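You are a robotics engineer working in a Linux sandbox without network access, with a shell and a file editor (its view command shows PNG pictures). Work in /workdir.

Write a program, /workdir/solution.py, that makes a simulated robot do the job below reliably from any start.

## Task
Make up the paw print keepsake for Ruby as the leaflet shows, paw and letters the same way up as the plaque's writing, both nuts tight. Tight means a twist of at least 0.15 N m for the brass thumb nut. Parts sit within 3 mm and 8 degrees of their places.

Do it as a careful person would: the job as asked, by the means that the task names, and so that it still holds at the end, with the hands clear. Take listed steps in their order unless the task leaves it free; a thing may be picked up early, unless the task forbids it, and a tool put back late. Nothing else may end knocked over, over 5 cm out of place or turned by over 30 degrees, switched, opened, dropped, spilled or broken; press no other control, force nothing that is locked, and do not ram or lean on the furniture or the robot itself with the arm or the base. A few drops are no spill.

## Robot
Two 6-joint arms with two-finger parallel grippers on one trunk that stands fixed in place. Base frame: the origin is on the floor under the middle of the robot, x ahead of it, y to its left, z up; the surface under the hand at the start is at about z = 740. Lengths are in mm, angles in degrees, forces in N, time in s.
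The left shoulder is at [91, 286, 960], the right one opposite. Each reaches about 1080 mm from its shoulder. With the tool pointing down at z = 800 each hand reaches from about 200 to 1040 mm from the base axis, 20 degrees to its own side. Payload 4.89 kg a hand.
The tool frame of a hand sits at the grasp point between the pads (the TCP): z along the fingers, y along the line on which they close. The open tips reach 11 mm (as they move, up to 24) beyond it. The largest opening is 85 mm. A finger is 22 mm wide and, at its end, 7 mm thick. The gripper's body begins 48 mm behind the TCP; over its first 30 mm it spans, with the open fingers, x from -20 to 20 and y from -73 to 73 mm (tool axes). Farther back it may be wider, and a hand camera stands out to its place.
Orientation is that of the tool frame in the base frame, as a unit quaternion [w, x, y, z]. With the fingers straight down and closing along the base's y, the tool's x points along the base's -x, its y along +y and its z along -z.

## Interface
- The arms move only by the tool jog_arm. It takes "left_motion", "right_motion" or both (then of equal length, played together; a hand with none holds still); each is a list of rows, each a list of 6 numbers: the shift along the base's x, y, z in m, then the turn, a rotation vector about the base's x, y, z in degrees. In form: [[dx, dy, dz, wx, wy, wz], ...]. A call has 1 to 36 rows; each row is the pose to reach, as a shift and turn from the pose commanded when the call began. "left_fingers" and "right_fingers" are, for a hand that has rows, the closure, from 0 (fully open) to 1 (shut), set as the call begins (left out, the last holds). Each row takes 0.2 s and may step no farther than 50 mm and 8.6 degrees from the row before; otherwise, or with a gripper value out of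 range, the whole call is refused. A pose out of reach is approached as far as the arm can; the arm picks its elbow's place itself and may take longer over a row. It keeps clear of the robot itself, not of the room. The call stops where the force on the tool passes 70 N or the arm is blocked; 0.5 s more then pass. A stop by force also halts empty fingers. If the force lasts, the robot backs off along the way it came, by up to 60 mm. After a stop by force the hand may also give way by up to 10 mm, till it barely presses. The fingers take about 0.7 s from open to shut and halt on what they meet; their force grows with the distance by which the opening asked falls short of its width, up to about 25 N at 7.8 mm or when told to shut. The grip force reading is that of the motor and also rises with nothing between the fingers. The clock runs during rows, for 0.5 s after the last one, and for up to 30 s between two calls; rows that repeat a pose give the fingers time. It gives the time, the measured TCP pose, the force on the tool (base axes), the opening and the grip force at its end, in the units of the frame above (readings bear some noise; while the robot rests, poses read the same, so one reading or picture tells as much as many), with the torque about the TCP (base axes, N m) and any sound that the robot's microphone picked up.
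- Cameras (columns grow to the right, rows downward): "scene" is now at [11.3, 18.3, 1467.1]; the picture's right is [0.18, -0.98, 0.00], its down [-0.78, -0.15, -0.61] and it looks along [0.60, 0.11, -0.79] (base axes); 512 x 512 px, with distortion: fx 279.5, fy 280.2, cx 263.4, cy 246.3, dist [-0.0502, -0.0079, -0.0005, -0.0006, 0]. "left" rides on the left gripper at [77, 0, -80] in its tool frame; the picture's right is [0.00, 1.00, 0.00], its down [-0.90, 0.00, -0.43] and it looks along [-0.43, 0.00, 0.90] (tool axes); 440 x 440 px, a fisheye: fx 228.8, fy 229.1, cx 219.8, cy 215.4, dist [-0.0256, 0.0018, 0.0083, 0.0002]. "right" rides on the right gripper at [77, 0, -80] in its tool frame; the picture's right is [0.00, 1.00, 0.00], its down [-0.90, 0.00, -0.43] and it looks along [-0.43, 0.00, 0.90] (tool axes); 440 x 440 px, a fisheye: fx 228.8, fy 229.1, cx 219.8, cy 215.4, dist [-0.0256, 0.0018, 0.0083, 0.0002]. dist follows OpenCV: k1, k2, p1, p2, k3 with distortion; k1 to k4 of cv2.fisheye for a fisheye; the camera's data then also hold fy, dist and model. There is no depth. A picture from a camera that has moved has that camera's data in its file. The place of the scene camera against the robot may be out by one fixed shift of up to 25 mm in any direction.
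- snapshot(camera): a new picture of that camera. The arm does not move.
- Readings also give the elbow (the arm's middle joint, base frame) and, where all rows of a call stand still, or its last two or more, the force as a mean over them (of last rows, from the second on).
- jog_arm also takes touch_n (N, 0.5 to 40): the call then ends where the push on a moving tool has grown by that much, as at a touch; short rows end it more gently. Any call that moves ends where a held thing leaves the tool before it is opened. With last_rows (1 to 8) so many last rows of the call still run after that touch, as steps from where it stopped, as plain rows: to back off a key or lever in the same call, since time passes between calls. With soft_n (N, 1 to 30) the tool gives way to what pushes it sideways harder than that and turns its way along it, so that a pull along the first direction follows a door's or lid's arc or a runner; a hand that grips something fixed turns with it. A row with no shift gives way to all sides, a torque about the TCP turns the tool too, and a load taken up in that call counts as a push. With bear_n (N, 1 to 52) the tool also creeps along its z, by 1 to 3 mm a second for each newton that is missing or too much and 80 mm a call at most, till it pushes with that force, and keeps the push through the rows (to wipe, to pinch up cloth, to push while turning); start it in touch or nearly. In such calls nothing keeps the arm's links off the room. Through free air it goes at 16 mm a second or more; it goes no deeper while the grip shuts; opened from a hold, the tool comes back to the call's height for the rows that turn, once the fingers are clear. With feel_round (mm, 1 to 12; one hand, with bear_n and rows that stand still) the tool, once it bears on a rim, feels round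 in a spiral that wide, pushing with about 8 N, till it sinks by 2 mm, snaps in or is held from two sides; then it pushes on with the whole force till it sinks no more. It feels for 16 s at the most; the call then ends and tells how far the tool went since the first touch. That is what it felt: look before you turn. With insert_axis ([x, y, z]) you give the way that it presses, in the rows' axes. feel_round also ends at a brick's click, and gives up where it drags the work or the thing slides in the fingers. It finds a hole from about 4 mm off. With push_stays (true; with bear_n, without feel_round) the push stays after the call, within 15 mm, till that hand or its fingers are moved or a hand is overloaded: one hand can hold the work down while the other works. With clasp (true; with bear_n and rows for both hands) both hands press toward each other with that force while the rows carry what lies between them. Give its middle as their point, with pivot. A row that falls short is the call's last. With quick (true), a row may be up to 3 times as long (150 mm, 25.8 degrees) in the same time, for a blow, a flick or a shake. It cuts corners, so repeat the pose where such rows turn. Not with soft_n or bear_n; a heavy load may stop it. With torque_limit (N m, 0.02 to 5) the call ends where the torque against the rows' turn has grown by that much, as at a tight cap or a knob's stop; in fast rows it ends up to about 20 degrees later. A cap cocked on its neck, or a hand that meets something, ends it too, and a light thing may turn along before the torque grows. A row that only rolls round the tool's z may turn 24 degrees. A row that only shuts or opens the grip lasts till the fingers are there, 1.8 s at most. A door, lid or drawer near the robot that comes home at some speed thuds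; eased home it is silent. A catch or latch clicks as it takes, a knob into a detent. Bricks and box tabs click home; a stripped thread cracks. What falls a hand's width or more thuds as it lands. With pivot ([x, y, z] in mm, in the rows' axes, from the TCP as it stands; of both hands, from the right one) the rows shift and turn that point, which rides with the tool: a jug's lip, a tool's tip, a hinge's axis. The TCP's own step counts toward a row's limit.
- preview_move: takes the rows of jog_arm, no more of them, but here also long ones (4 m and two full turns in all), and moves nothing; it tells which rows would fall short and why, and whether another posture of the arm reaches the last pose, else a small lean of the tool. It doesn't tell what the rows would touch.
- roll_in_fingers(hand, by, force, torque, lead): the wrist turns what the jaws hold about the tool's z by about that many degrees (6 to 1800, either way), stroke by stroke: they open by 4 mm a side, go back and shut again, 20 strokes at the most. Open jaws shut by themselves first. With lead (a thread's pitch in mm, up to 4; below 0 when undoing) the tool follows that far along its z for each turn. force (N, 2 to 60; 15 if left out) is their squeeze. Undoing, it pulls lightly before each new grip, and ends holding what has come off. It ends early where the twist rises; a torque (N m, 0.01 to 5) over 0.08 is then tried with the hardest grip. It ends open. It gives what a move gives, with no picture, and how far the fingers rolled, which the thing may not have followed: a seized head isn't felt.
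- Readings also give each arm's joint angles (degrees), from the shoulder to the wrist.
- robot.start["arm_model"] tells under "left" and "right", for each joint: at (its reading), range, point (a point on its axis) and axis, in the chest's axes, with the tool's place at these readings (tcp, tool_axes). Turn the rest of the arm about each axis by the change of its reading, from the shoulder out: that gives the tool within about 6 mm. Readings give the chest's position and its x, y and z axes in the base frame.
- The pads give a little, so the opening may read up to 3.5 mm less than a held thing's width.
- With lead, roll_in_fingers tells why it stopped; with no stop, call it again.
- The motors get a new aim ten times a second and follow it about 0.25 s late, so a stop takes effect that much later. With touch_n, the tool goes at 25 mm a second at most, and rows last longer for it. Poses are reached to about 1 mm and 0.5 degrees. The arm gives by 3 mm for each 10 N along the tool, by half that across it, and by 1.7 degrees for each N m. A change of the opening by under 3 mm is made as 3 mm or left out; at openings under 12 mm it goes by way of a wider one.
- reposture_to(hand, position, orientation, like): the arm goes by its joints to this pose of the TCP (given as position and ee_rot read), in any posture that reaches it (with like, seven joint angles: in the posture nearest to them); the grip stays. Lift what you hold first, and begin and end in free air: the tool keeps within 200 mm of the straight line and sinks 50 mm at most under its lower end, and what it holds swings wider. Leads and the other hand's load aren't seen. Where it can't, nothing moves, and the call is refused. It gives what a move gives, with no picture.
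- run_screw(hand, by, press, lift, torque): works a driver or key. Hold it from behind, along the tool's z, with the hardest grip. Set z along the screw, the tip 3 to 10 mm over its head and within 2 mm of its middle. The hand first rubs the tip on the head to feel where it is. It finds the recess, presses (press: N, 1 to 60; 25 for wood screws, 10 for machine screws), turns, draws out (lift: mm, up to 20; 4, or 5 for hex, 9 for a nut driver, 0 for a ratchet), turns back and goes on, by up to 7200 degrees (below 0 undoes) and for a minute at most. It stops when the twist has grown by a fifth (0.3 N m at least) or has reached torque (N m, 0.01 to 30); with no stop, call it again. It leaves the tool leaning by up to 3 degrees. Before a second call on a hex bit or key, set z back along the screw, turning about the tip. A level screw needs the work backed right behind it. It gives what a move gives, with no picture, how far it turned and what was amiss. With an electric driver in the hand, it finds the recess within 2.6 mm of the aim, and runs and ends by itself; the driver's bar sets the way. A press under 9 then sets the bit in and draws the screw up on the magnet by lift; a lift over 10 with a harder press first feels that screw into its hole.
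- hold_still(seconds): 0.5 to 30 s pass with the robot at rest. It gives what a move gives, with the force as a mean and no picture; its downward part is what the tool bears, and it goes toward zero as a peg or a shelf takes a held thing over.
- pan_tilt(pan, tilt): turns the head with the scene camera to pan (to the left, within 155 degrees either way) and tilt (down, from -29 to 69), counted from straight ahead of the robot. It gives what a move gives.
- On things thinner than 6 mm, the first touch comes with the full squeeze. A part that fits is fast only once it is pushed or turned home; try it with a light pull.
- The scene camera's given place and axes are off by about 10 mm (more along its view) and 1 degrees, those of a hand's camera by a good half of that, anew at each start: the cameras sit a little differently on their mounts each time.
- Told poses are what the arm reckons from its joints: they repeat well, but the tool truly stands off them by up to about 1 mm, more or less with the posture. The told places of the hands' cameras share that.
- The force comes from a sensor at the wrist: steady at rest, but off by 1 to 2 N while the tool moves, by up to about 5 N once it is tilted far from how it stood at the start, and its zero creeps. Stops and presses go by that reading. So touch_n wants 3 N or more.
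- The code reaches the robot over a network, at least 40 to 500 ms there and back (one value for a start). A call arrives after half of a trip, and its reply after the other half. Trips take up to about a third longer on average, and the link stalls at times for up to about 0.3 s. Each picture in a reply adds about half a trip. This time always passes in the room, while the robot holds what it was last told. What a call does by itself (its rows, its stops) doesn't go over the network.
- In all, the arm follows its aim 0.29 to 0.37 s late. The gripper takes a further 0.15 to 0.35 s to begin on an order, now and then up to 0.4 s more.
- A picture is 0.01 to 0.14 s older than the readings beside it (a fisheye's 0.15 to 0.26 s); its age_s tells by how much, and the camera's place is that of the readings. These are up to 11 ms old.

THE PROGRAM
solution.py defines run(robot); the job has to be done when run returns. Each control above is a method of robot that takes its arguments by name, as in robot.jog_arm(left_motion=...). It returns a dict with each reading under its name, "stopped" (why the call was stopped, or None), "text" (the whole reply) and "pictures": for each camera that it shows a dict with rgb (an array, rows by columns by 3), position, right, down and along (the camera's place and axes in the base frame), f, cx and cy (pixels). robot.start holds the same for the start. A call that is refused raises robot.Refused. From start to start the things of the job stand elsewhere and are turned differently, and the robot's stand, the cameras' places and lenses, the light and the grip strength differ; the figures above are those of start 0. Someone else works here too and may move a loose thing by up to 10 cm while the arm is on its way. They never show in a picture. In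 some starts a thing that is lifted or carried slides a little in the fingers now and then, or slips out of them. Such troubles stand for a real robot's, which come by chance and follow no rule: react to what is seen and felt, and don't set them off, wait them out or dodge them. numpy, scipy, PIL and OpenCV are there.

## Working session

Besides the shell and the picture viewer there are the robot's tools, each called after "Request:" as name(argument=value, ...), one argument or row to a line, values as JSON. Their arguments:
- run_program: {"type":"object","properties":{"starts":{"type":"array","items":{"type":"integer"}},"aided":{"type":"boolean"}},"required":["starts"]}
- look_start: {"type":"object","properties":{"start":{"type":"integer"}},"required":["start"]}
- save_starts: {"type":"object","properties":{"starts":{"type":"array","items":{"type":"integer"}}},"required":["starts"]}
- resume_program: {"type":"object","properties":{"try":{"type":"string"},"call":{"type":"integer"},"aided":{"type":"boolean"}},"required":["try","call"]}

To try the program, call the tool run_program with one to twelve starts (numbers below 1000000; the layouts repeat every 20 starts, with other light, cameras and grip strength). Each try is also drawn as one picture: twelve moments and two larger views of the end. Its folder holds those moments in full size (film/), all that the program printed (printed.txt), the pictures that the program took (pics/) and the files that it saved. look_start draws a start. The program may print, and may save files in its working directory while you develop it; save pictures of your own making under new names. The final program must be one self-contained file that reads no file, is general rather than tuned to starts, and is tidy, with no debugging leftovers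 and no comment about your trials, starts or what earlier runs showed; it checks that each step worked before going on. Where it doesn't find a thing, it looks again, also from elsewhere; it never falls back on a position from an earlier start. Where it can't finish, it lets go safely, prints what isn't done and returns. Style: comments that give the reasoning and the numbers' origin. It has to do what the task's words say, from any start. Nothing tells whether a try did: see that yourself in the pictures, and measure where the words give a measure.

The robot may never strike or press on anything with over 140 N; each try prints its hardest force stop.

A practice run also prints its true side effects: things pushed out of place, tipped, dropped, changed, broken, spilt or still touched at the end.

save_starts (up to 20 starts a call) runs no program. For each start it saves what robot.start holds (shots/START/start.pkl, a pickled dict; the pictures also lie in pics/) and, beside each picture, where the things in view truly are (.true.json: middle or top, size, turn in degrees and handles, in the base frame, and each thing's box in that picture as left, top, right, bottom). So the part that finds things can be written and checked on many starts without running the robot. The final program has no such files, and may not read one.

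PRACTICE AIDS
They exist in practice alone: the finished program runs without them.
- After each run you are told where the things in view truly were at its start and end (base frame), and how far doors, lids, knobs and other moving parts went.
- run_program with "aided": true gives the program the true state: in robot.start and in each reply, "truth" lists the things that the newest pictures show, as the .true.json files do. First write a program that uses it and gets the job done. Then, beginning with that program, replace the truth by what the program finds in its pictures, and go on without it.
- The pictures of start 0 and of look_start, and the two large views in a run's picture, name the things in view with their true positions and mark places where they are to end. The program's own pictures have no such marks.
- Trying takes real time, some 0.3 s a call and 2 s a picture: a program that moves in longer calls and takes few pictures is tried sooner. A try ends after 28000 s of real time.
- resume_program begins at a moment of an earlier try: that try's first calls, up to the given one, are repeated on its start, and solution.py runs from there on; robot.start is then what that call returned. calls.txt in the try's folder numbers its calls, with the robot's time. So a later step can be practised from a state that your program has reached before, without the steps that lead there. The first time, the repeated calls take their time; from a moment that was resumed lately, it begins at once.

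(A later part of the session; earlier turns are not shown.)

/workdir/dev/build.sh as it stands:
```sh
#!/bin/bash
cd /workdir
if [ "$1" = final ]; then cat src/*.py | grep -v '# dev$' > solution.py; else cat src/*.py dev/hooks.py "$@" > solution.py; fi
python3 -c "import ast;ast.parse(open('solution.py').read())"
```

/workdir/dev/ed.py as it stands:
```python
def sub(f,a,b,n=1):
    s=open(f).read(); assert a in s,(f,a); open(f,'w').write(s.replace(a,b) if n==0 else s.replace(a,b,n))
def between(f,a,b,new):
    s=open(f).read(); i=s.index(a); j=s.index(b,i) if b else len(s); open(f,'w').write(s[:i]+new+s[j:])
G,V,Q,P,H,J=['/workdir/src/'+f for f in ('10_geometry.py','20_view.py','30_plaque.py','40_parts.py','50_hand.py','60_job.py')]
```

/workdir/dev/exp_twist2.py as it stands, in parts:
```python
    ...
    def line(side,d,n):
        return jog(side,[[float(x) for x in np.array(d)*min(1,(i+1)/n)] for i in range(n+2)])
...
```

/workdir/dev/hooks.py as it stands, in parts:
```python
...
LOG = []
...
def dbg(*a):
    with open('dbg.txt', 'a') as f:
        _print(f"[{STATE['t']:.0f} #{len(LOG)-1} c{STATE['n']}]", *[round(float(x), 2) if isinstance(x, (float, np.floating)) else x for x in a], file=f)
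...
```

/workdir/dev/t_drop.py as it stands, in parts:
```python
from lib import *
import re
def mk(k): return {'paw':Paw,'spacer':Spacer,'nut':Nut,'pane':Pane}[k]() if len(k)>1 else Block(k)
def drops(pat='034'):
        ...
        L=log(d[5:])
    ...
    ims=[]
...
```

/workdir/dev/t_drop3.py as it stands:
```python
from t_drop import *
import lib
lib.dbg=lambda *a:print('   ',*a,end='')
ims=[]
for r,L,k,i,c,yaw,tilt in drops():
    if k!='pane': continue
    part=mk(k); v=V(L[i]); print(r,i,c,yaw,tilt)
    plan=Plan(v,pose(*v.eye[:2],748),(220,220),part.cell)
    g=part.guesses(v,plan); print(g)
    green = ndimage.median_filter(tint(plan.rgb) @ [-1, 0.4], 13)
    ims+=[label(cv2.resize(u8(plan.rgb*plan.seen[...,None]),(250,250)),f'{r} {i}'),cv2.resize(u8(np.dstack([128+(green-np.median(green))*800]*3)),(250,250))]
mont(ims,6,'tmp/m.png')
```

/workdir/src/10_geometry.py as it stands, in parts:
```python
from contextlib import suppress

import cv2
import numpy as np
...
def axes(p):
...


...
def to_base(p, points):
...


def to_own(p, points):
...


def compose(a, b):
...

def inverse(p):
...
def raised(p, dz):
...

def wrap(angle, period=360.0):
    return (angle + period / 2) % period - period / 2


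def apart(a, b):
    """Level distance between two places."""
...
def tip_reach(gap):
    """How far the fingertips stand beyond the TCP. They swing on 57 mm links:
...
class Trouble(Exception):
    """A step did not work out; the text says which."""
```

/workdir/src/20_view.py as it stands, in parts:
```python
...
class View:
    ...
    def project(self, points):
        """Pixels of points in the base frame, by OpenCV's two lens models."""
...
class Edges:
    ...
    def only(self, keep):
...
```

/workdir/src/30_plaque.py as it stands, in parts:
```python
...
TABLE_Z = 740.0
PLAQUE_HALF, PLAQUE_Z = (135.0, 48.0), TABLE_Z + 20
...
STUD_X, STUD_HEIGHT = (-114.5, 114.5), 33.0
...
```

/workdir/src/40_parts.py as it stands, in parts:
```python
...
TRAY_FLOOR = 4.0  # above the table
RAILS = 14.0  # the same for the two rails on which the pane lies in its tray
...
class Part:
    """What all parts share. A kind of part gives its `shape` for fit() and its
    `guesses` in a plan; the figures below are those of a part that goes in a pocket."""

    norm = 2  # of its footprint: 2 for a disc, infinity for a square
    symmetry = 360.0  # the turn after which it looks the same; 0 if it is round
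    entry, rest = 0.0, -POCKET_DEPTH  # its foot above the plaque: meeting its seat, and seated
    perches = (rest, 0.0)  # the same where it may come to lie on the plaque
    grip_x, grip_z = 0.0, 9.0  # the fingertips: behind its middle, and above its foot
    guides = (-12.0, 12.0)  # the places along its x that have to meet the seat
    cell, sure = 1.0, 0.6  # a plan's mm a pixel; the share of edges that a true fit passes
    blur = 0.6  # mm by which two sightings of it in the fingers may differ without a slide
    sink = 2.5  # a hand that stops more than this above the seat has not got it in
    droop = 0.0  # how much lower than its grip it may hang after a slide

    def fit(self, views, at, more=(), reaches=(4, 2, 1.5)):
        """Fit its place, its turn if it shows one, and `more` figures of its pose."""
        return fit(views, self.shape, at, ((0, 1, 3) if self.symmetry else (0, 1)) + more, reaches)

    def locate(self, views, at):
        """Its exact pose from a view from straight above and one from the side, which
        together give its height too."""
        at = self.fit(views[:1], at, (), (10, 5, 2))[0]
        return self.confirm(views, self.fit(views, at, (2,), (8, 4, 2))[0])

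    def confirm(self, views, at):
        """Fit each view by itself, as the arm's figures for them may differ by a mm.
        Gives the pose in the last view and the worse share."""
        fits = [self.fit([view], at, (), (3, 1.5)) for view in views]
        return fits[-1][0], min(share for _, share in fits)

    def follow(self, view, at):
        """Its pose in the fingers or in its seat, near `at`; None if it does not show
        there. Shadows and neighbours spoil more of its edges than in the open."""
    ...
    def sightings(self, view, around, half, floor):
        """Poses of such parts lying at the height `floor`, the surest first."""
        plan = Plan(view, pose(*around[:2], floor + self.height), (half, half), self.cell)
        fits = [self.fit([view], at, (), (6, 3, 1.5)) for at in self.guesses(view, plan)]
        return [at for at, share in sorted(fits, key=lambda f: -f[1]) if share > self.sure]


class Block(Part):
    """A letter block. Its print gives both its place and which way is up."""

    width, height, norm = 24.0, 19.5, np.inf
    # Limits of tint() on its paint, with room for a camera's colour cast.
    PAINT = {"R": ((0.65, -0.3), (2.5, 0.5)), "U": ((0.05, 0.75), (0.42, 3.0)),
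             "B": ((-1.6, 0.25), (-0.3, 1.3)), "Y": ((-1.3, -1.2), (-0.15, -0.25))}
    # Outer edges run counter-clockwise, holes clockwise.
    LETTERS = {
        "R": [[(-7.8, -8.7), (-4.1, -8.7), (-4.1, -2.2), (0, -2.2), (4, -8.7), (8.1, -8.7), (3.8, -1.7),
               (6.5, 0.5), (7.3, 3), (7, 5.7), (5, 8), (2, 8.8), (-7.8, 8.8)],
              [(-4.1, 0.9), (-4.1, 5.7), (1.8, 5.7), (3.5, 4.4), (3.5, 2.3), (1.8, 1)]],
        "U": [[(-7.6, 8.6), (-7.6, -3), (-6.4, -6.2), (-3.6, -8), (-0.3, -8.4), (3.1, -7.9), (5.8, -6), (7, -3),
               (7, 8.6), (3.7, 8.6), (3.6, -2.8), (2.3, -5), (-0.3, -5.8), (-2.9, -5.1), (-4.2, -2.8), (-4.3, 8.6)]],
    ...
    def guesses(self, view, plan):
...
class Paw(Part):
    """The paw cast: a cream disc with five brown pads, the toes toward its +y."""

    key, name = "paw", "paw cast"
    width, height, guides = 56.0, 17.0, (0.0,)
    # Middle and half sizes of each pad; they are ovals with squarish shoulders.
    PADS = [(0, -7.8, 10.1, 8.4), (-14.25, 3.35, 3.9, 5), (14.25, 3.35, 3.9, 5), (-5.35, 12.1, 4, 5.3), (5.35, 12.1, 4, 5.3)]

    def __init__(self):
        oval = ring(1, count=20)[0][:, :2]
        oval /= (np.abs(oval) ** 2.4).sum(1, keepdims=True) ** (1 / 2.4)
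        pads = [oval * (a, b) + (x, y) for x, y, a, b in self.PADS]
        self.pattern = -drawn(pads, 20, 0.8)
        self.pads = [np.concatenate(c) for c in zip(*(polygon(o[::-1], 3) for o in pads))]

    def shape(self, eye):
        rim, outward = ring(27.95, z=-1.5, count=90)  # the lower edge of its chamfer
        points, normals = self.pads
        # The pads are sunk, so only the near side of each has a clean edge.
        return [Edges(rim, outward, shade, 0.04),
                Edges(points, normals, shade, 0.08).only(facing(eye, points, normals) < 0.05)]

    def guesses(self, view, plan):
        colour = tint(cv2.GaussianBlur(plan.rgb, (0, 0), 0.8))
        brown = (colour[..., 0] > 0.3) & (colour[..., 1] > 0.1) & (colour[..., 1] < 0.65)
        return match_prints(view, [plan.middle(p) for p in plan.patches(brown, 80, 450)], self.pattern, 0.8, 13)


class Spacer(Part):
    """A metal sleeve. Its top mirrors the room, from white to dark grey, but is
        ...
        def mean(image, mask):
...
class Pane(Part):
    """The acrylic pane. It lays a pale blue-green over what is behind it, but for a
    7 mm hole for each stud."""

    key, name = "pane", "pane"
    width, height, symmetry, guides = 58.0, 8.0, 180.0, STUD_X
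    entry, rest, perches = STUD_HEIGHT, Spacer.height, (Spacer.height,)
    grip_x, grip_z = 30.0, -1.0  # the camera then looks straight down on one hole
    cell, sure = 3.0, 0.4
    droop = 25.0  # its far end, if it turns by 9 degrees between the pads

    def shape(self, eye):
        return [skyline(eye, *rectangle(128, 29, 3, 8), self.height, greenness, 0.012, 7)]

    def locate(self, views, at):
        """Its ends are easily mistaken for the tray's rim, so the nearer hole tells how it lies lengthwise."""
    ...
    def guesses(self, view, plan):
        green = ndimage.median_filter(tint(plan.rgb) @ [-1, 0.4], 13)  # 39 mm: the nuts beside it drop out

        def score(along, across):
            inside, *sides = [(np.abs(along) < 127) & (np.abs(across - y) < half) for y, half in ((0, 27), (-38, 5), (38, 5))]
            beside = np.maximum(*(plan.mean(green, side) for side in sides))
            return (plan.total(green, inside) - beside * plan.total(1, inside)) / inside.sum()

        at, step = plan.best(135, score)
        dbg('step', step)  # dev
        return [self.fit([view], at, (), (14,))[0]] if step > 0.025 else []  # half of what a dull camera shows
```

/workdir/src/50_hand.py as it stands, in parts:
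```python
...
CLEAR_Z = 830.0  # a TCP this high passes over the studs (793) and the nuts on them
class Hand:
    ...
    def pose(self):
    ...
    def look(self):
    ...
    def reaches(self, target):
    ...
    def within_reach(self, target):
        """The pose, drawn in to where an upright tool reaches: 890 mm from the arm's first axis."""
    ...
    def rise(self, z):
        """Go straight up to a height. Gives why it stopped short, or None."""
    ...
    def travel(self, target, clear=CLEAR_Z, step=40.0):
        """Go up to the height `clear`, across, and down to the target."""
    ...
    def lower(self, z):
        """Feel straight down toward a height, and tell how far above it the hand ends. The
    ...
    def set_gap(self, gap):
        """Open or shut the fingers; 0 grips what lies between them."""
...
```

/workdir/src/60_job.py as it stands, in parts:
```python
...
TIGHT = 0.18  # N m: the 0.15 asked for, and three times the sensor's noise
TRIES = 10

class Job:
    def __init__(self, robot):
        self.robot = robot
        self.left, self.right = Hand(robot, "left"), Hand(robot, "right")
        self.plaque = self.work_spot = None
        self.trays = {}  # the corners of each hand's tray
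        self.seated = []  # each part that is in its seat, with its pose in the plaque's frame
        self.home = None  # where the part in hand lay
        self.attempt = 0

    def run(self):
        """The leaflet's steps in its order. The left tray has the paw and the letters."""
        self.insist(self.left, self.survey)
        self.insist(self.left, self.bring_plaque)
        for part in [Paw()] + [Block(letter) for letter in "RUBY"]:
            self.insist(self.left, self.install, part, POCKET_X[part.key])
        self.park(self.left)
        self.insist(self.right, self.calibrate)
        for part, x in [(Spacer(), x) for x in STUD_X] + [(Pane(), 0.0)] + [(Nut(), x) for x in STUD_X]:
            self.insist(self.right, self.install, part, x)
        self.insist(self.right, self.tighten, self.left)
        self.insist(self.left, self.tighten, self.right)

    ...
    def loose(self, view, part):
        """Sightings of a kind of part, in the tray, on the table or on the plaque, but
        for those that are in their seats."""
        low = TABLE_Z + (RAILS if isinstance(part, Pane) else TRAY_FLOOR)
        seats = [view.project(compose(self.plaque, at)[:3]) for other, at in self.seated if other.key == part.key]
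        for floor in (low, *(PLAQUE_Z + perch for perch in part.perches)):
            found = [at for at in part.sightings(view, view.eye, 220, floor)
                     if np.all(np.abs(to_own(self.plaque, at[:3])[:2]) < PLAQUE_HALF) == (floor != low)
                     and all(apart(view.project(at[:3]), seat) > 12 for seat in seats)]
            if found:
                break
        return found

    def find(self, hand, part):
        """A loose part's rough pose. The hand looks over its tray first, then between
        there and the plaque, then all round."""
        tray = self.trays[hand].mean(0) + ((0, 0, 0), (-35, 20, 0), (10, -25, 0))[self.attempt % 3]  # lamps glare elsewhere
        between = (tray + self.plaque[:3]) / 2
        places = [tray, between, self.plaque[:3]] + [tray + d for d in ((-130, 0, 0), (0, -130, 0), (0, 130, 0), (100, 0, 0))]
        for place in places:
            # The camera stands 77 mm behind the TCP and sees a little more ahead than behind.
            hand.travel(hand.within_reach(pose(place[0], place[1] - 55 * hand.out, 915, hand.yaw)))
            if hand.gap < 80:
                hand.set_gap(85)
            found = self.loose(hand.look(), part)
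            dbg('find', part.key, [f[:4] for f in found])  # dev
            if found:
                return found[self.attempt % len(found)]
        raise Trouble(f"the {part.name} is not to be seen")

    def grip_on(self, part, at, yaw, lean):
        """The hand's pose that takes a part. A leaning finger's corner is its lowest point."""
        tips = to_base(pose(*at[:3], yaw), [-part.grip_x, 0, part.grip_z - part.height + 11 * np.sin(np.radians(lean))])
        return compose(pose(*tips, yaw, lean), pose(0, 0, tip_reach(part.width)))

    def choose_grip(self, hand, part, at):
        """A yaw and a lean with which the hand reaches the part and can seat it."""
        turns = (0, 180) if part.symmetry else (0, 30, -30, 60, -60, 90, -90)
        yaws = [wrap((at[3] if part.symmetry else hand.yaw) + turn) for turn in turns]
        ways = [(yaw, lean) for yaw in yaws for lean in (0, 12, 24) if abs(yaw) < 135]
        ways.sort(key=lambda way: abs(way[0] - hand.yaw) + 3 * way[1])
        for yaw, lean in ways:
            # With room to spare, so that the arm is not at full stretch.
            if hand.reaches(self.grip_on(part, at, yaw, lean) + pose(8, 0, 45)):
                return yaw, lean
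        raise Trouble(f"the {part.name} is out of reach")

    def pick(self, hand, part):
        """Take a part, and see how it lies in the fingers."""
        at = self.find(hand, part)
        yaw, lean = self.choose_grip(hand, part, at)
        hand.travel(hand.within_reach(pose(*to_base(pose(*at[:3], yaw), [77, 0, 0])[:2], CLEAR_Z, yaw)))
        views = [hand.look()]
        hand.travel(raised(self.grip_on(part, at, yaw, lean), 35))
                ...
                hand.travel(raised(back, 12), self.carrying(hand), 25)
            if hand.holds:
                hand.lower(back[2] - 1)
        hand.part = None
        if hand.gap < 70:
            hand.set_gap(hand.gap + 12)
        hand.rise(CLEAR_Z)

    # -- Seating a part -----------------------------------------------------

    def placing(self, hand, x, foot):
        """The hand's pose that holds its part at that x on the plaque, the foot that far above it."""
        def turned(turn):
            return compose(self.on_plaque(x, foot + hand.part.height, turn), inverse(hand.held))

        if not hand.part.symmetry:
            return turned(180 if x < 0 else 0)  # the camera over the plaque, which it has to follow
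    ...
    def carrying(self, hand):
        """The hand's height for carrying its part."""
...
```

View /workdir/tmp/m.png

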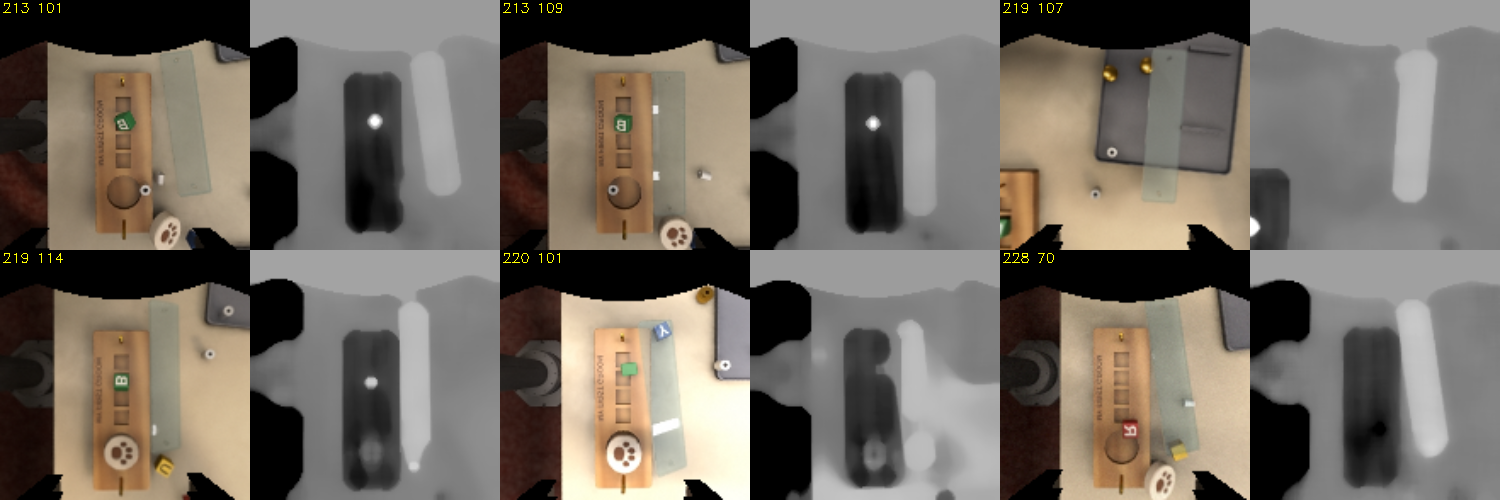

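```bash
cd /workdir; python3 - <<'E'
exec(open('dev/ed.py').read())
sub(G,'''def wrap(''','''def tilt(p):
    return np.degrees(np.arccos(min(axes(p)[2, 2], 1)))


def wrap(''')
# parts
sub(P,'''    grip_x, grip_z = 0.0, 9.0''','''    turns = (0, 90, 30, 120, 60, 150)  # of the jaws against it, the best first
    tilts = ()  # the figures of its tilt, if a print on it shows that
    grip_x, grip_z = 0.0, 9.0''')
between(P,'''    def locate(self, views, at):
        """Its exact pose''','''    def confirm(''','''    def locate(self, views, at):
        """Its exact pose from a view from straight above and one from the side, which
        together give its height too. After a fall it may lie on something, raised and tilted."""
        at = self.fit(views[:1], pose(*at[:4]), (), (10, 5, 2))[0]
        best = self.confirm(views, self.fit(views, at, (2,), (8, 4, 2))[0])
        if self.tilts and best[1] < 0.8:
            slopes = ((0, 0), (20, 0), (-20, 0), (0, 20), (0, -20))
            starts = [raised(at, dz) + pose(0, 0, 0, 0, *slope) for dz in (0, 12) for slope in slopes]
            askew = max((self.fit(views, start, (2, *self.tilts), (10, 6, 3, 1.5)) for start in starts), key=lambda f: f[1])
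            if askew[1] > best[1] + 0.15:
                return askew
        return best

''')
sub(P,"fits = [self.fit([view], at, (), (6, 3, 1.5)) for at in self.guesses(view, plan)]","fits = [self.fit([view], at, self.tilts, (6, 4, 3, 1.5)) for at in self.guesses(view, plan)]")
sub(P,"    width, height, norm = 24.0, 19.5, np.inf\n","    width, height, norm = 24.0, 19.5, np.inf\n    turns, tilts = (0, 90), (4, 5)\n")
sub(P,"    width, height, guides = 56.0, 17.0, (0.0,)\n","    width, height, guides, tilts = 56.0, 17.0, (0.0,), (4, 5)\n")
sub(P,"    width, height, symmetry, guides = 58.0, 8.0, 180.0, STUD_X\n","    width, height, symmetry, guides, turns = 58.0, 8.0, 180.0, STUD_X, (0,)\n")
sub(P,"    perches = (rest, 0.0)  # the same where it may come to lie on the plaque\n","    perches = (rest, 0.0)  # the same where it may come to lie on the plaque\n    floors = (TRAY_FLOOR,)  # its foot above the table elsewhere, to within 5 mm\n")
sub(P,"    entry, rest, perches = STUD_HEIGHT, Spacer.height, (Spacer.height,)\n","    entry, rest, perches, floors = STUD_HEIGHT, Spacer.height, (Spacer.height,), (RAILS, 0.0)\n")
sub(P,"  # 39 mm: the nuts beside it drop out\n","  # 39 mm: the nuts beside it drop out\n        green[green < -0.3] = 0  # the red floor would make the table beside it seem green\n")
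# job
between(J,'''        self.home = None  # where''','''
    def run(self):''','''        self.home = None  # where the part in hand is to be set down if it can't be seated
        self.left_at = None  # where a part has just left the hand
        self.attempt = self.crowded = 0  # tries at this step; grips in a row that found no room
''')
between(J,'''        low = TABLE_Z + (RAILS''','''    def find(self''','''        seats = [view.project(compose(self.plaque, at)[:3]) for other, at in self.seated if other.key == part.key]
        for base, height in [(TABLE_Z, h) for h in part.floors] + [(PLAQUE_Z, h) for h in part.perches]:
            found = [at for at in part.sightings(view, view.eye, 220, base + height)
                     if np.all(np.abs(to_own(self.plaque, at[:3])[:2]) < PLAQUE_HALF) == (base == PLAQUE_Z)
                     and all(apart(view.project(at[:3]), seat) > 12 for seat in seats)]
            if found:
                break
        return found

''')
between(J,'''    def find(self''','''    # -- Seating a part''','''    def find(self, hand, part):
        """A loose part's rough pose. The hand looks where one has just left it, then over
        its tray, then between there and the plaque, then all round."""
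        tray = self.trays[hand].mean(0)
        places = [tray, (tray + self.plaque[:3]) / 2, self.plaque[:3], self.lay_by(hand, part)[:3]]
        places += [tray + d for d in ((-130, 0, 0), (0, -130, 0), (0, 130, 0), (100, 0, 0))]
        left_at, self.left_at = self.left_at, None
        for place in places if left_at is None else [left_at] + places:
            place = place + ((0, 0, 0), (-35, 20, 0), (10, -25, 0))[self.attempt % 3]  # lamps glare elsewhere
            # The camera stands 77 mm behind the TCP and sees a little more ahead than behind.
            hand.travel(hand.within_reach(pose(place[0], place[1] - 55 * hand.out, 915, hand.yaw)))
            if hand.gap < 80:
                hand.set_gap(85)
            found = self.loose(hand.look(), part)
            dbg('find', part.key, [f[:4] for f in found])  # dev
            if found:
                return found[self.attempt % len(found)] if left_at is None else min(found, key=lambda at: apart(at, left_at))
        raise Trouble(f"the {part.name} is not to be seen")

    def lay_by(self, hand, part):
        """A small part's pose on the bare table beyond the plaque's end, where the fingers have room all round."""
        return self.work_spot + pose(0, 250 * hand.out, TABLE_Z + part.height - PLAQUE_Z)

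    def grip_on(self, part, at, yaw, lean):
        """The hand's pose that takes a part. A leaning finger's corner is its lowest point."""
        foot = to_base(at, [0, 0, -part.height / 2]) - [0, 0, part.height / 2]  # were it level
        tips = to_base(pose(*foot, yaw), [-part.grip_x, 0, part.grip_z + 11 * np.sin(np.radians(lean))])
        return compose(pose(*tips, yaw, lean), pose(0, 0, tip_reach(part.width)))

    def choose_grip(self, hand, part, at):
        """A yaw and a lean with which the hand reaches the part. On a tilted part the jaws
        close along a level line. Where they found no room, they try the next way."""
        turns = sorted(part.turns, key=lambda turn: round(5 * abs(axes(compose(at, pose(0, 0, 0, turn)))[2, 1])))
        yaws = [yaw for turn in np.roll(turns, -self.crowded)
                for yaw in sorted(wrap(at[3] + turn + np.array([0, 180])), key=lambda yaw: abs(yaw - hand.yaw))]
        # With room to spare if can be, so that the arm is not at full stretch.
        for spare, lean, yaw in product((8, 0), (0, 12, 24), yaws):
            if abs(yaw) < 135 and hand.reaches(self.grip_on(part, at, yaw, lean) + pose(spare, 0, 45)):
                return yaw, lean
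        raise Trouble(f"the {part.name} is out of reach")

    def take(self, hand, part, grip):
        """Feel down to the pose `grip` and shut the fingers on the part."""
        hand.set_gap(part.width + 12)
        hand.travel(raised(grip, 35))
        self.crowded += 1
        if hand.lower(grip[2]) > 1.5:
            raise Trouble(f"the fingers met something beside the {part.name}")
        hand.set_gap(0)
        hand.part = part
        if not hand.holds:
            raise Trouble(f"the fingers missed the {part.name}")
        self.crowded = 0

    def pick(self, hand, part):
        """Take a part, and see how it lies in the fingers."""
        rough = pose(*self.find(hand, part)[:4])
        if not part.symmetry:
            rough[3] = hand.yaw
        yaw, lean = self.choose_grip(hand, part, rough)
        hand.travel(hand.within_reach(pose(*to_base(pose(*rough[:3], yaw), [77, 0, 0])[:2], CLEAR_Z, yaw)))
        views = [hand.look()]
        hand.travel(raised(self.grip_on(part, rough, yaw, lean), 35))
        at, share = part.locate(views + [hand.look()], rough)
        dbg('located', part.key, at, share, yaw, lean)  # dev
        if share < 0.7 * part.sure:
            raise Trouble(f"the {part.name} is not where it was seen")
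        yaw, lean = self.choose_grip(hand, part, at) if tilt(at) > 5 else (yaw + wrap(at[3] - rough[3]), lean)
        grip = self.grip_on(part, at, yaw, lean)
        self.take(hand, part, grip)
        level = pose(*to_base(at, [0, 0, -part.height / 2]), at[3]) + pose(0, 0, part.height / 2)
        hand.held = compose(inverse(grip), level if part.symmetry else pose(*level[:3], yaw))
        self.home = at if isinstance(part, Pane) else self.lay_by(hand, part)
        if abs(compose(self.home, inverse(hand.held))[3]) > 135:
            self.home[3] += 180
        # Between its neighbours on the plaque there is room for the fingers one way only.
        if tilt(at) > 5 or abs(wrap(hand.held[3], 180)) > 10 or lean and not isinstance(part, Pane):
            raise Trouble(f"the {part.name} lay badly and has to be set down for a new grip")
        view = hand.look()
        at, share = part.fit([view], compose(view.hand, hand.held))
        dbg('gripped', (at - level)[[0, 1, 3]], share, compose(inverse(view.hand), at), hand.gap)  # dev
        if share < 0.6 * part.sure:
            raise Trouble(f"the {part.name} does not show in the fingers")
        hand.held = compose(inverse(view.hand), at)

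    def let_go(self, hand):
        """Leave the hand empty, open and clear. A part in it is set down at its home."""
        if hand.holds:
            back, high = compose(self.home, inverse(hand.held)), self.carrying(hand)
            with suppress(Trouble):  # even then it is set down, not dropped
                hand.travel(raised(back, high - back[2]), high, 25)
            if hand.holds:
                hand.lower(back[2] - 1)
        if hand.part is not None:
            hand.part, self.left_at = None, hand.aim[:3]
        if hand.gap < 70:
            hand.set_gap(hand.gap + 12)
        hand.rise(CLEAR_Z)

''')
sub(G,"from contextlib import suppress\n","from contextlib import suppress\nfrom itertools import product\n")
sub(J,"TRIES = 10","TRIES = 12")
E
python3 dev/t_drop3.py; python3 dev/t_drop2.py | grep -A2 -E "paw|B " | cut -c1-150 | head -24
```

```text
213 101 [690. -52. 744.] -98.0 0
    step 0.040501854067943134[array([689.21, -52.54, 748.  ,  82.03,   0.  ,   0.  ])]
213 109 [659. -18. 744.] -90.0 0
    step 0.038427553612376424[array([659.29, -17.25, 748.  ,  89.43,   0.  ,   0.  ])]
219 107 [ 832. -141.  759.] -86.0 2
    step 0.06124756019257531[array([ 835.38, -138.01,  748.  ,   94.39,    0.  ,    0.  ])]
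219 114 [639.  12. 754.] -91.0 21
    step 0.06781002829833822[array([641.03,  12.96, 748.  ,  89.26,   0.  ,   0.  ])]
220 101 [621.  52. 762.] -97.0 16
    step 0.0297181018475715[array([467.17, -23.32, 748.  ,  88.99,   0.  ,   0.  ])]
228 70 [687.  13. 762.] -98.0 8
    step 0.0759941126088627[array([693.95,  22.08, 748.  ,  81.87,   0.  ,   0.  ])]
213 paw 25 [649. 128. 759.] tilt 26
   floor 744 level 0.31 free 0.99 25 | locate 0.94 [ 1.24  0.9  -0.01] | askew 0.94 [ 1.24  0.9  -0.01] 26 0.6
   no guess 760
213 B 54 [583. -55. 770.] tilt 45
   floor 744 level 0.76 free 0.95 31 | locate 1.0 [0.21 1.19 1.16] | askew 1.0 [0.21 1.19 1.16] 43 0.6
   floor 760 level 0.71 free 0.95 31 | locate 1.0 [0.21 1.19 1.16] | askew 1.0 [0.21 1.19 1.16] 43 0.6
--
219 B 59 [564.  22. 766.] tilt 25
   floor 744 level 0.91 free 1.0 23 | locate 1.0 [ 0.62 -0.26  0.8 ] | askew 1.0 [ 0.62 -0.26  0.8 ] 24 0.5
   floor 760 level 0.74 free 1.0 23 | locate 1.0 [ 0.62 -0.26  0.8 ] | askew 1.0 [ 0.62 -0.26  0.8 ] 24 0.8
--
220 paw 28 [560. 143. 768.] tilt 14
   floor 744 level 0.62 free 0.97 14 | locate 0.84 [ 0.94  0.71 -0.6 ] | askew 0.84 [ 0.94  0.71 -0.6 ] 14 0.7
   floor 760 level 0.74 free 0.97 14 | locate 0.84 [ 0.93  0.71 -0.6 ] | askew 0.84 [ 0.93  0.71 -0.6 ] 14 0.7
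--
228 paw 18 [668. 188. 760.] tilt 30
   no guess 744
   no guess 760
```

```bash
cd /workdir; cat > dev/nasty.py <<'E'


RNG=np.random.default_rng(); DONE=set()
_pick=Job.pick
def nasty_pick(self,hand,part):
    _pick(self,hand,part)
    key=(part.key,len(self.seated))
    if key in DONE: return
    DONE.add(key)
    tr={t['name']:np.array(t['centre']) for e in LOG for t in (e['truth'] or [])}
    trays=[t for e in LOG for t in (e['truth'] or []) if 'tray' in t['name']]
    tray=[t for t in trays if (t['size'][0]<250)==(hand.side=='left')][-1]; tray=pose(*tray['centre'],tray['yaw'])
    a=RNG.uniform(0,6.28); pl=lambda x,y: to_base(self.plaque,[x,y,0])
    n=len(self.seated)
    p=[lambda:tr['blue letter block']+[30*np.cos(a),30*np.sin(a),0], lambda:tr['yellow letter block']+[31,0,0], lambda:pl(50+7,0), lambda:pl(30,66),
       lambda:to_base(tray,[20,-110,0]), lambda:pl(20,62), lambda:pl(20,32), lambda:pl(0,110), lambda:to_base(tray,[0,-109,0]), lambda:pl(0,0)][n]()
    yaw=compose(hand.aim,hand.held)[3]
    if n in(2,3,7): yaw=self.plaque[3]+round((yaw-self.plaque[3])/180)*180
    goal=compose(pose(p[0],p[1],TABLE_Z+part.height,yaw),inverse(hand.held)); high=self.carrying(hand)
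    hand.travel(raised(goal,high-goal[2]),high,25); hand.lower(goal[2]); hand.set_gap(hand.gap+6); hand.rise(CLEAR_Z)
    raise Trouble(f"INJECTED {n}")
Job.pick=nasty_pick
E
dev/build.sh dev/nasty.py
```

```text
(no output)
```

Request:
run_program(
  starts=[231,243,240,239],
  aided=true,
)

```text
start 231: the program ran to its end; ended at 2016 s after 1047 calls; force stops 0; side effects: none; picture: runs/036_start231/film.png
truly, at the start (base frame, mm): oak plaque middle [827.0, 243.0, 767.0], turned -27.0 degrees; paw cast middle [959.0, 516.0, 752.0], turned -92.0 degrees; red letter block middle [841.0, 419.0, 753.0], turned -84.0 degrees; yellow letter block middle [850.0, 541.0, 753.0], turned -98.0 degrees; green letter block middle [951.0, 418.0, 753.0], turned -102.0 degrees; blue letter block middle [873.0, 478.0, 753.0], turned -87.0 degrees; acrylic pane middle [949.0, -86.0, 758.0], turned -89.0 degrees; spacer sleeve middle [840.0, 8.0, 752.0], turned -89.0 degrees; spacer sleeve middle [841.0, -52.0, 752.0], turned -89.0 degrees; brass thumb nut middle [842.0, -117.0, 751.0], turned -89.0 degrees; brass thumb nut middle [843.0, -179.0, 751.0], turned -89.0 degrees; keepsake parts tray middle [887.0, -86.0, 747.0], turned -89.0 degrees
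truly, at the end (base frame, mm): oak plaque middle [579.0, 68.0, 767.0], turned -97.0 degrees; paw cast middle [587.0, 133.0, 761.0], turned -95.0 degrees; red letter block middle [581.0, 79.0, 762.0], turned -97.0 degrees; yellow letter block middle [576.0, 48.0, 762.0], turned -97.0 degrees; green letter block middle [573.0, 18.0, 762.0], turned -97.0 degrees; blue letter block middle [569.0, -13.0, 762.0], turned -97.0 degrees; acrylic pane middle [579.0, 68.0, 780.0], turned -97.0 degrees; spacer sleeve middle [594.0, 181.0, 768.0], turned -6.0 degrees; spacer sleeve middle [564.0, -45.0, 768.0], turned -167.0 degrees; brass thumb nut middle [594.0, 181.0, 791.0], turned -78.0 degrees; brass thumb nut middle [613.0, 334.0, 747.0], turned 162.0 degrees; teal t-shirt middle [734.0, 796.0, 786.0], its own corners (two of the hem, then the upper outer ends) [[691.0, 697.0, 742.0], [710.0, 730.0, 741.0], [774.0, 699.0, 770.0], [760.0, 700.0, 744.0]], the middle of its top edge [756.0, 855.0, 819.0], 13% lying open
Try 1 of 12: INJECTED 0.
Try 2 of 12: the paw cast is not where it was seen.
Try 3 of 12: the paw cast is not where it was seen.
Try 1 of 12: INJECTED 1.
Try 2 of 12: the fingers met something beside the letter R.
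Try 3 of 12: the letter R lay badly and has to be set down for a new grip.
Try 1 of 12: INJECTED 2.
Try 2 of 12: the letter U lay badly and has to be set down for a new grip.
Try 1 of 12: INJECTED 3.
Try 2 of 12: the fingers met something beside the letter B.
Try 3 of 12: the letter B lay badly and has to be set down for a new grip.
Try 1 of 12: INJECTED 4.
Try 2 of 12: the letter Y lay badly and has to be set down for a new grip.
Try 1 of 12: INJECTED 5.
Try 2 of 12: the fingers met something beside the spacer.
Try 1 of 12: the fingers met something beside the spacer.
Try 2 of 12: INJECTED 6.
Try 3 of 12: the fingers met something beside the spacer.
Try 1 of 12: INJECTED 7.
Try 2 of 12: the fingers missed the pane.
Try 1 of 12: INJECTED 8.
Try 2 of 12: the fingers missed the thumb nut.
Try 3 of 12: the thumb nut does not draw tight.
Try 1 of 12: the thumb nut is not to be seen.
Try 2 of 12: the thumb nut is not to be seen.
Try 3 of 12: the thumb nut is not to be seen.
Try 4 of 12: the thumb nut is not to be seen.
Try 5 of 12: the thumb nut is not to be seen.
Try 6 of 12: the thumb nut is not to be seen.
Try 7 of 12: the thumb nut is not to be seen.
Try 8 of 12: the thumb nut is not to be seen.
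Try 9 of 12: the thumb nut is not to be seen.
Try 10 of 12: the thumb nut is not to be seen.
Try 11 of 12: the thumb nut is not to be seen.
Try 12 of 12: the thumb nut is not to be seen.
Not finished: 12 tries at one step failed.

start 243: the program ran to its end; ended at 1965 s after 1003 calls; force stops 0; side effects: none; picture: runs/036_start243/film.png
truly, at the start (base frame, mm): oak plaque middle [876.0, 137.0, 767.0], turned -7.0 degrees; paw cast middle [955.0, 470.0, 752.0], turned -90.0 degrees; red letter block middle [840.0, 370.0, 753.0], turned -82.0 degrees; yellow letter block middle [845.0, 492.0, 753.0], turned -96.0 degrees; green letter block middle [950.0, 372.0, 753.0], turned -100.0 degrees; blue letter block middle [870.0, 430.0, 753.0], turned -85.0 degrees; acrylic pane middle [960.0, -140.0, 758.0], turned -87.0 degrees; spacer sleeve middle [849.0, -50.0, 752.0], turned -87.0 degrees; spacer sleeve middle [852.0, -110.0, 752.0], turned -87.0 degrees; brass thumb nut middle [855.0, -175.0, 751.0], turned -87.0 degrees; brass thumb nut middle [858.0, -237.0, 751.0], turned -87.0 degrees; teal t-shirt middle [734.0, 746.0, 786.0], its own corners (two of the hem, then the upper outer ends) [[691.0, 647.0, 742.0], [710.0, 680.0, 741.0], [774.0, 649.0, 770.0], [760.0, 650.0, 744.0]], the middle of its top edge [756.0, 805.0, 819.0], 13% lying open
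truly, at the end (base frame, mm): oak plaque middle [603.0, 72.0, 767.0], turned -90.0 degrees; paw cast middle [603.0, 138.0, 761.0], turned -90.0 degrees; red letter block middle [603.0, 84.0, 762.0], turned -90.0 degrees; yellow letter block middle [603.0, 52.0, 762.0], turned -90.0 degrees; green letter block middle [603.0, 21.0, 762.0], turned -90.0 degrees; blue letter block middle [603.0, -10.0, 762.0], turned -90.0 degrees; acrylic pane middle [603.0, 71.0, 780.0], turned -90.0 degrees; spacer sleeve middle [603.0, 186.0, 768.0], turned 5.0 degrees; spacer sleeve middle [603.0, -42.0, 768.0], turned -157.0 degrees; brass thumb nut middle [603.0, 186.0, 791.0], turned -122.0 degrees; brass thumb nut middle [789.0, -149.0, 753.0], turned -83.0 degrees; teal t-shirt middle [734.0, 746.0, 786.0], its own corners (two of the hem, then the upper outer ends) [[691.0, 647.0, 742.0], [710.0, 680.0, 741.0], [774.0, 649.0, 770.0], [760.0, 650.0, 744.0]], the middle of its top edge [756.0, 805.0, 819.0], 13% lying open
Try 1 of 12: INJECTED 0.
Try 2 of 12: the paw cast lay badly and has to be set down for a new grip.
Try 1 of 12: INJECTED 1.
Try 2 of 12: the fingers met something beside the letter R.
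Try 3 of 12: the letter R lay badly and has to be set down for a new grip.
Try 1 of 12: INJECTED 2.
Try 2 of 12: the letter U lay badly and has to be set down for a new grip.
Try 1 of 12: INJECTED 3.
Try 2 of 12: the fingers met something beside the letter B.
Try 3 of 12: the letter B lay badly and has to be set down for a new grip.
Try 1 of 12: INJECTED 4.
Try 1 of 12: the spacer is not where it was seen.
Try 2 of 12: the fingers met something beside the spacer.
Try 3 of 12: INJECTED 5.
Try 4 of 12: the fingers met something beside the spacer.
Try 1 of 12: the fingers met something beside the spacer.
Try 2 of 12: INJECTED 6.
Try 3 of 12: the fingers met something beside the spacer.
Try 4 of 12: the fingers met something beside the spacer.
Try 5 of 12: the fingers met something beside the spacer.
Try 6 of 12: the fingers met something beside the spacer.
Try 1 of 12: INJECTED 7.
Try 1 of 12: INJECTED 8.
Try 2 of 12: the fingers missed the thumb nut.
Try 3 of 12: the fingers met something beside the thumb nut.
Try 1 of 12: the fingers missed the thumb nut.
Try 2 of 12: the fingers met something beside the thumb nut.
Try 3 of 12: the fingers missed the thumb nut.
Try 4 of 12: the fingers met something beside the thumb nut.
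Try 5 of 12: the fingers met something beside the thumb nut.
Try 6 of 12: the fingers met something beside the thumb nut.
Try 7 of 12: the fingers missed the thumb nut.
Try 8 of 12: the fingers met something beside the thumb nut.
Try 9 of 12: the fingers missed the thumb nut.
Try 10 of 12: the fingers met something beside the thumb nut.
Try 11 of 12: the fingers met something beside the thumb nut.
Try 12 of 12: the fingers met something beside the thumb nut.
Not finished: 12 tries at one step failed.

start 240: the program ran to its end; ended at 635 s after 326 calls; force stops 0; side effects: none; picture: runs/036_start240/film.png
truly, at the start (base frame, mm): oak plaque middle [848.0, 162.0, 767.0], turned -7.0 degrees; paw cast middle [905.0, 520.0, 752.0], turned -90.0 degrees; red letter block middle [790.0, 420.0, 753.0], turned -82.0 degrees; yellow letter block middle [795.0, 542.0, 753.0], turned -96.0 degrees; green letter block middle [900.0, 422.0, 753.0], turned -100.0 degrees; blue letter block middle [820.0, 480.0, 753.0], turned -85.0 degrees; acrylic pane middle [901.0, -121.0, 758.0], turned -89.0 degrees; spacer sleeve middle [793.0, -27.0, 752.0], turned -89.0 degrees; spacer sleeve middle [794.0, -87.0, 752.0], turned -89.0 degrees; brass thumb nut middle [794.0, -152.0, 751.0], turned -89.0 degrees; brass thumb nut middle [795.0, -214.0, 751.0], turned -89.0 degrees; keepsake parts tray middle [839.0, -122.0, 747.0], turned -89.0 degrees; keepsake parts tray middle [850.0, 480.0, 746.0], turned -90.0 degrees
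truly, at the end (base frame, mm): oak plaque middle [573.0, 69.0, 767.0], turned -90.0 degrees; paw cast middle [572.0, 135.0, 761.0], turned -90.0 degrees; red letter block middle [825.0, 549.0, 753.0], turned -110.0 degrees; yellow letter block middle [795.0, 542.0, 753.0], turned -96.0 degrees; green letter block middle [900.0, 422.0, 753.0], turned -100.0 degrees; blue letter block middle [820.0, 480.0, 753.0], turned -85.0 degrees; acrylic pane middle [901.0, -121.0, 758.0], turned -89.0 degrees; spacer sleeve middle [793.0, -27.0, 752.0], turned -89.0 degrees; spacer sleeve middle [794.0, -87.0, 752.0], turned -89.0 degrees; brass thumb nut middle [794.0, -152.0, 751.0], turned -89.0 degrees; brass thumb nut middle [795.0, -214.0, 751.0], turned -89.0 degrees; teal t-shirt middle [684.0, 796.0, 786.0], its own corners (two of the hem, then the upper outer ends) [[641.0, 697.0, 742.0], [660.0, 730.0, 741.0], [724.0, 699.0, 770.0], [710.0, 700.0, 744.0]], the middle of its top edge [706.0, 855.0, 819.0], 13% lying open
Try 1 of 12: INJECTED 0.
Try 1 of 12: INJECTED 1.
Try 2 of 12: the fingers met something beside the letter R.
Try 3 of 12: the fingers met something beside the letter R.
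Try 4 of 12: the fingers met something beside the letter R.
Try 5 of 12: the fingers met something beside the letter R.
Try 6 of 12: the fingers met something beside the letter R.
Try 7 of 12: the fingers met something beside the letter R.
Try 8 of 12: the fingers met something beside the letter R.
Try 9 of 12: the fingers met something beside the letter R.
Try 10 of 12: the fingers met something beside the letter R.
Try 11 of 12: the fingers met something beside the letter R.
Try 12 of 12: the fingers met something beside the letter R.
Not finished: 12 tries at one step failed.

start 239: the program ran to its end; ended at 2531 s after 1072 calls; force stops 0; side effects: none; picture: runs/036_start239/film.png
truly, at the start (base frame, mm): oak plaque middle [843.0, 128.0, 767.0], turned -23.0 degrees; paw cast middle [905.0, 420.0, 752.0], turned -90.0 degrees; red letter block middle [790.0, 320.0, 753.0], turned -82.0 degrees; yellow letter block middle [795.0, 442.0, 753.0], turned -96.0 degrees; green letter block middle [900.0, 322.0, 753.0], turned -100.0 degrees; blue letter block middle [820.0, 380.0, 753.0], turned -85.0 degrees; acrylic pane middle [908.0, -206.0, 758.0], turned -84.0 degrees; spacer sleeve middle [791.0, -123.0, 752.0], turned -84.0 degrees; spacer sleeve middle [798.0, -183.0, 752.0], turned -84.0 degrees; brass thumb nut middle [805.0, -247.0, 751.0], turned -84.0 degrees; brass thumb nut middle [811.0, -309.0, 751.0], turned -84.0 degrees; keepsake parts tray middle [850.0, 380.0, 746.0], turned -90.0 degrees; keepsake parts tray middle [846.0, -213.0, 747.0], turned -84.0 degrees
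truly, at the end (base frame, mm): oak plaque middle [521.0, 73.0, 767.0], turned -95.0 degrees; paw cast middle [526.0, 139.0, 761.0], turned -94.0 degrees; red letter block middle [522.0, 85.0, 762.0], turned -94.0 degrees; yellow letter block middle [520.0, 54.0, 762.0], turned -94.0 degrees; green letter block middle [517.0, 23.0, 762.0], turned -95.0 degrees; blue letter block middle [515.0, -8.0, 762.0], turned -95.0 degrees; acrylic pane middle [521.0, 74.0, 780.0], turned -94.0 degrees; spacer sleeve middle [529.0, 187.0, 768.0], turned 7.0 degrees; spacer sleeve middle [511.0, -40.0, 768.0], turned 155.0 degrees; brass thumb nut middle [512.0, -40.0, 791.0], turned -117.0 degrees; brass thumb nut middle [530.0, 187.0, 791.0], turned 44.0 degrees; teal t-shirt middle [684.0, 696.0, 786.0], its own corners (two of the hem, then the upper outer ends) [[641.0, 597.0, 742.0], [660.0, 630.0, 741.0], [724.0, 599.0, 770.0], [710.0, 600.0, 744.0]], the middle of its top edge [706.0, 755.0, 819.0], 13% lying open
Try 1 of 12: INJECTED 0.
Try 2 of 12: the paw cast is not where it was seen.
Try 3 of 12: the paw cast lay badly and has to be set down for a new grip.
Try 1 of 12: INJECTED 1.
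Try 2 of 12: the fingers met something beside the letter R.
Try 3 of 12: the letter R lay badly and has to be set down for a new grip.
Try 1 of 12: INJECTED 2.
Try 2 of 12: the letter U lay badly and has to be set down for a new grip.
Try 1 of 12: INJECTED 3.
Try 2 of 12: the fingers met something beside the letter B.
Try 3 of 12: the letter B lay badly and has to be set down for a new grip.
Try 1 of 12: INJECTED 4.
Try 2 of 12: the letter Y lay badly and has to be set down for a new grip.
Try 1 of 12: INJECTED 5.
Try 2 of 12: the fingers met something beside the spacer.
Try 1 of 12: the fingers met something beside the spacer.
Try 2 of 12: INJECTED 6.
Try 3 of 12: the fingers met something beside the spacer.
Try 4 of 12: the fingers met something beside the spacer.
Try 5 of 12: the fingers met something beside the spacer.
Try 1 of 12: INJECTED 7.
Try 1 of 12: INJECTED 8.
Try 2 of 12: the fingers missed the thumb nut.
Try 3 of 12: the fingers met something beside the thumb nut.
Try 4 of 12: the thumb nut did not meet the pane as it should.
Try 1 of 12: INJECTED 9.
The right nut holds 0.21 N m.
The left nut holds 0.22 N m.
The keepsake is made up and both nuts are tight.
```

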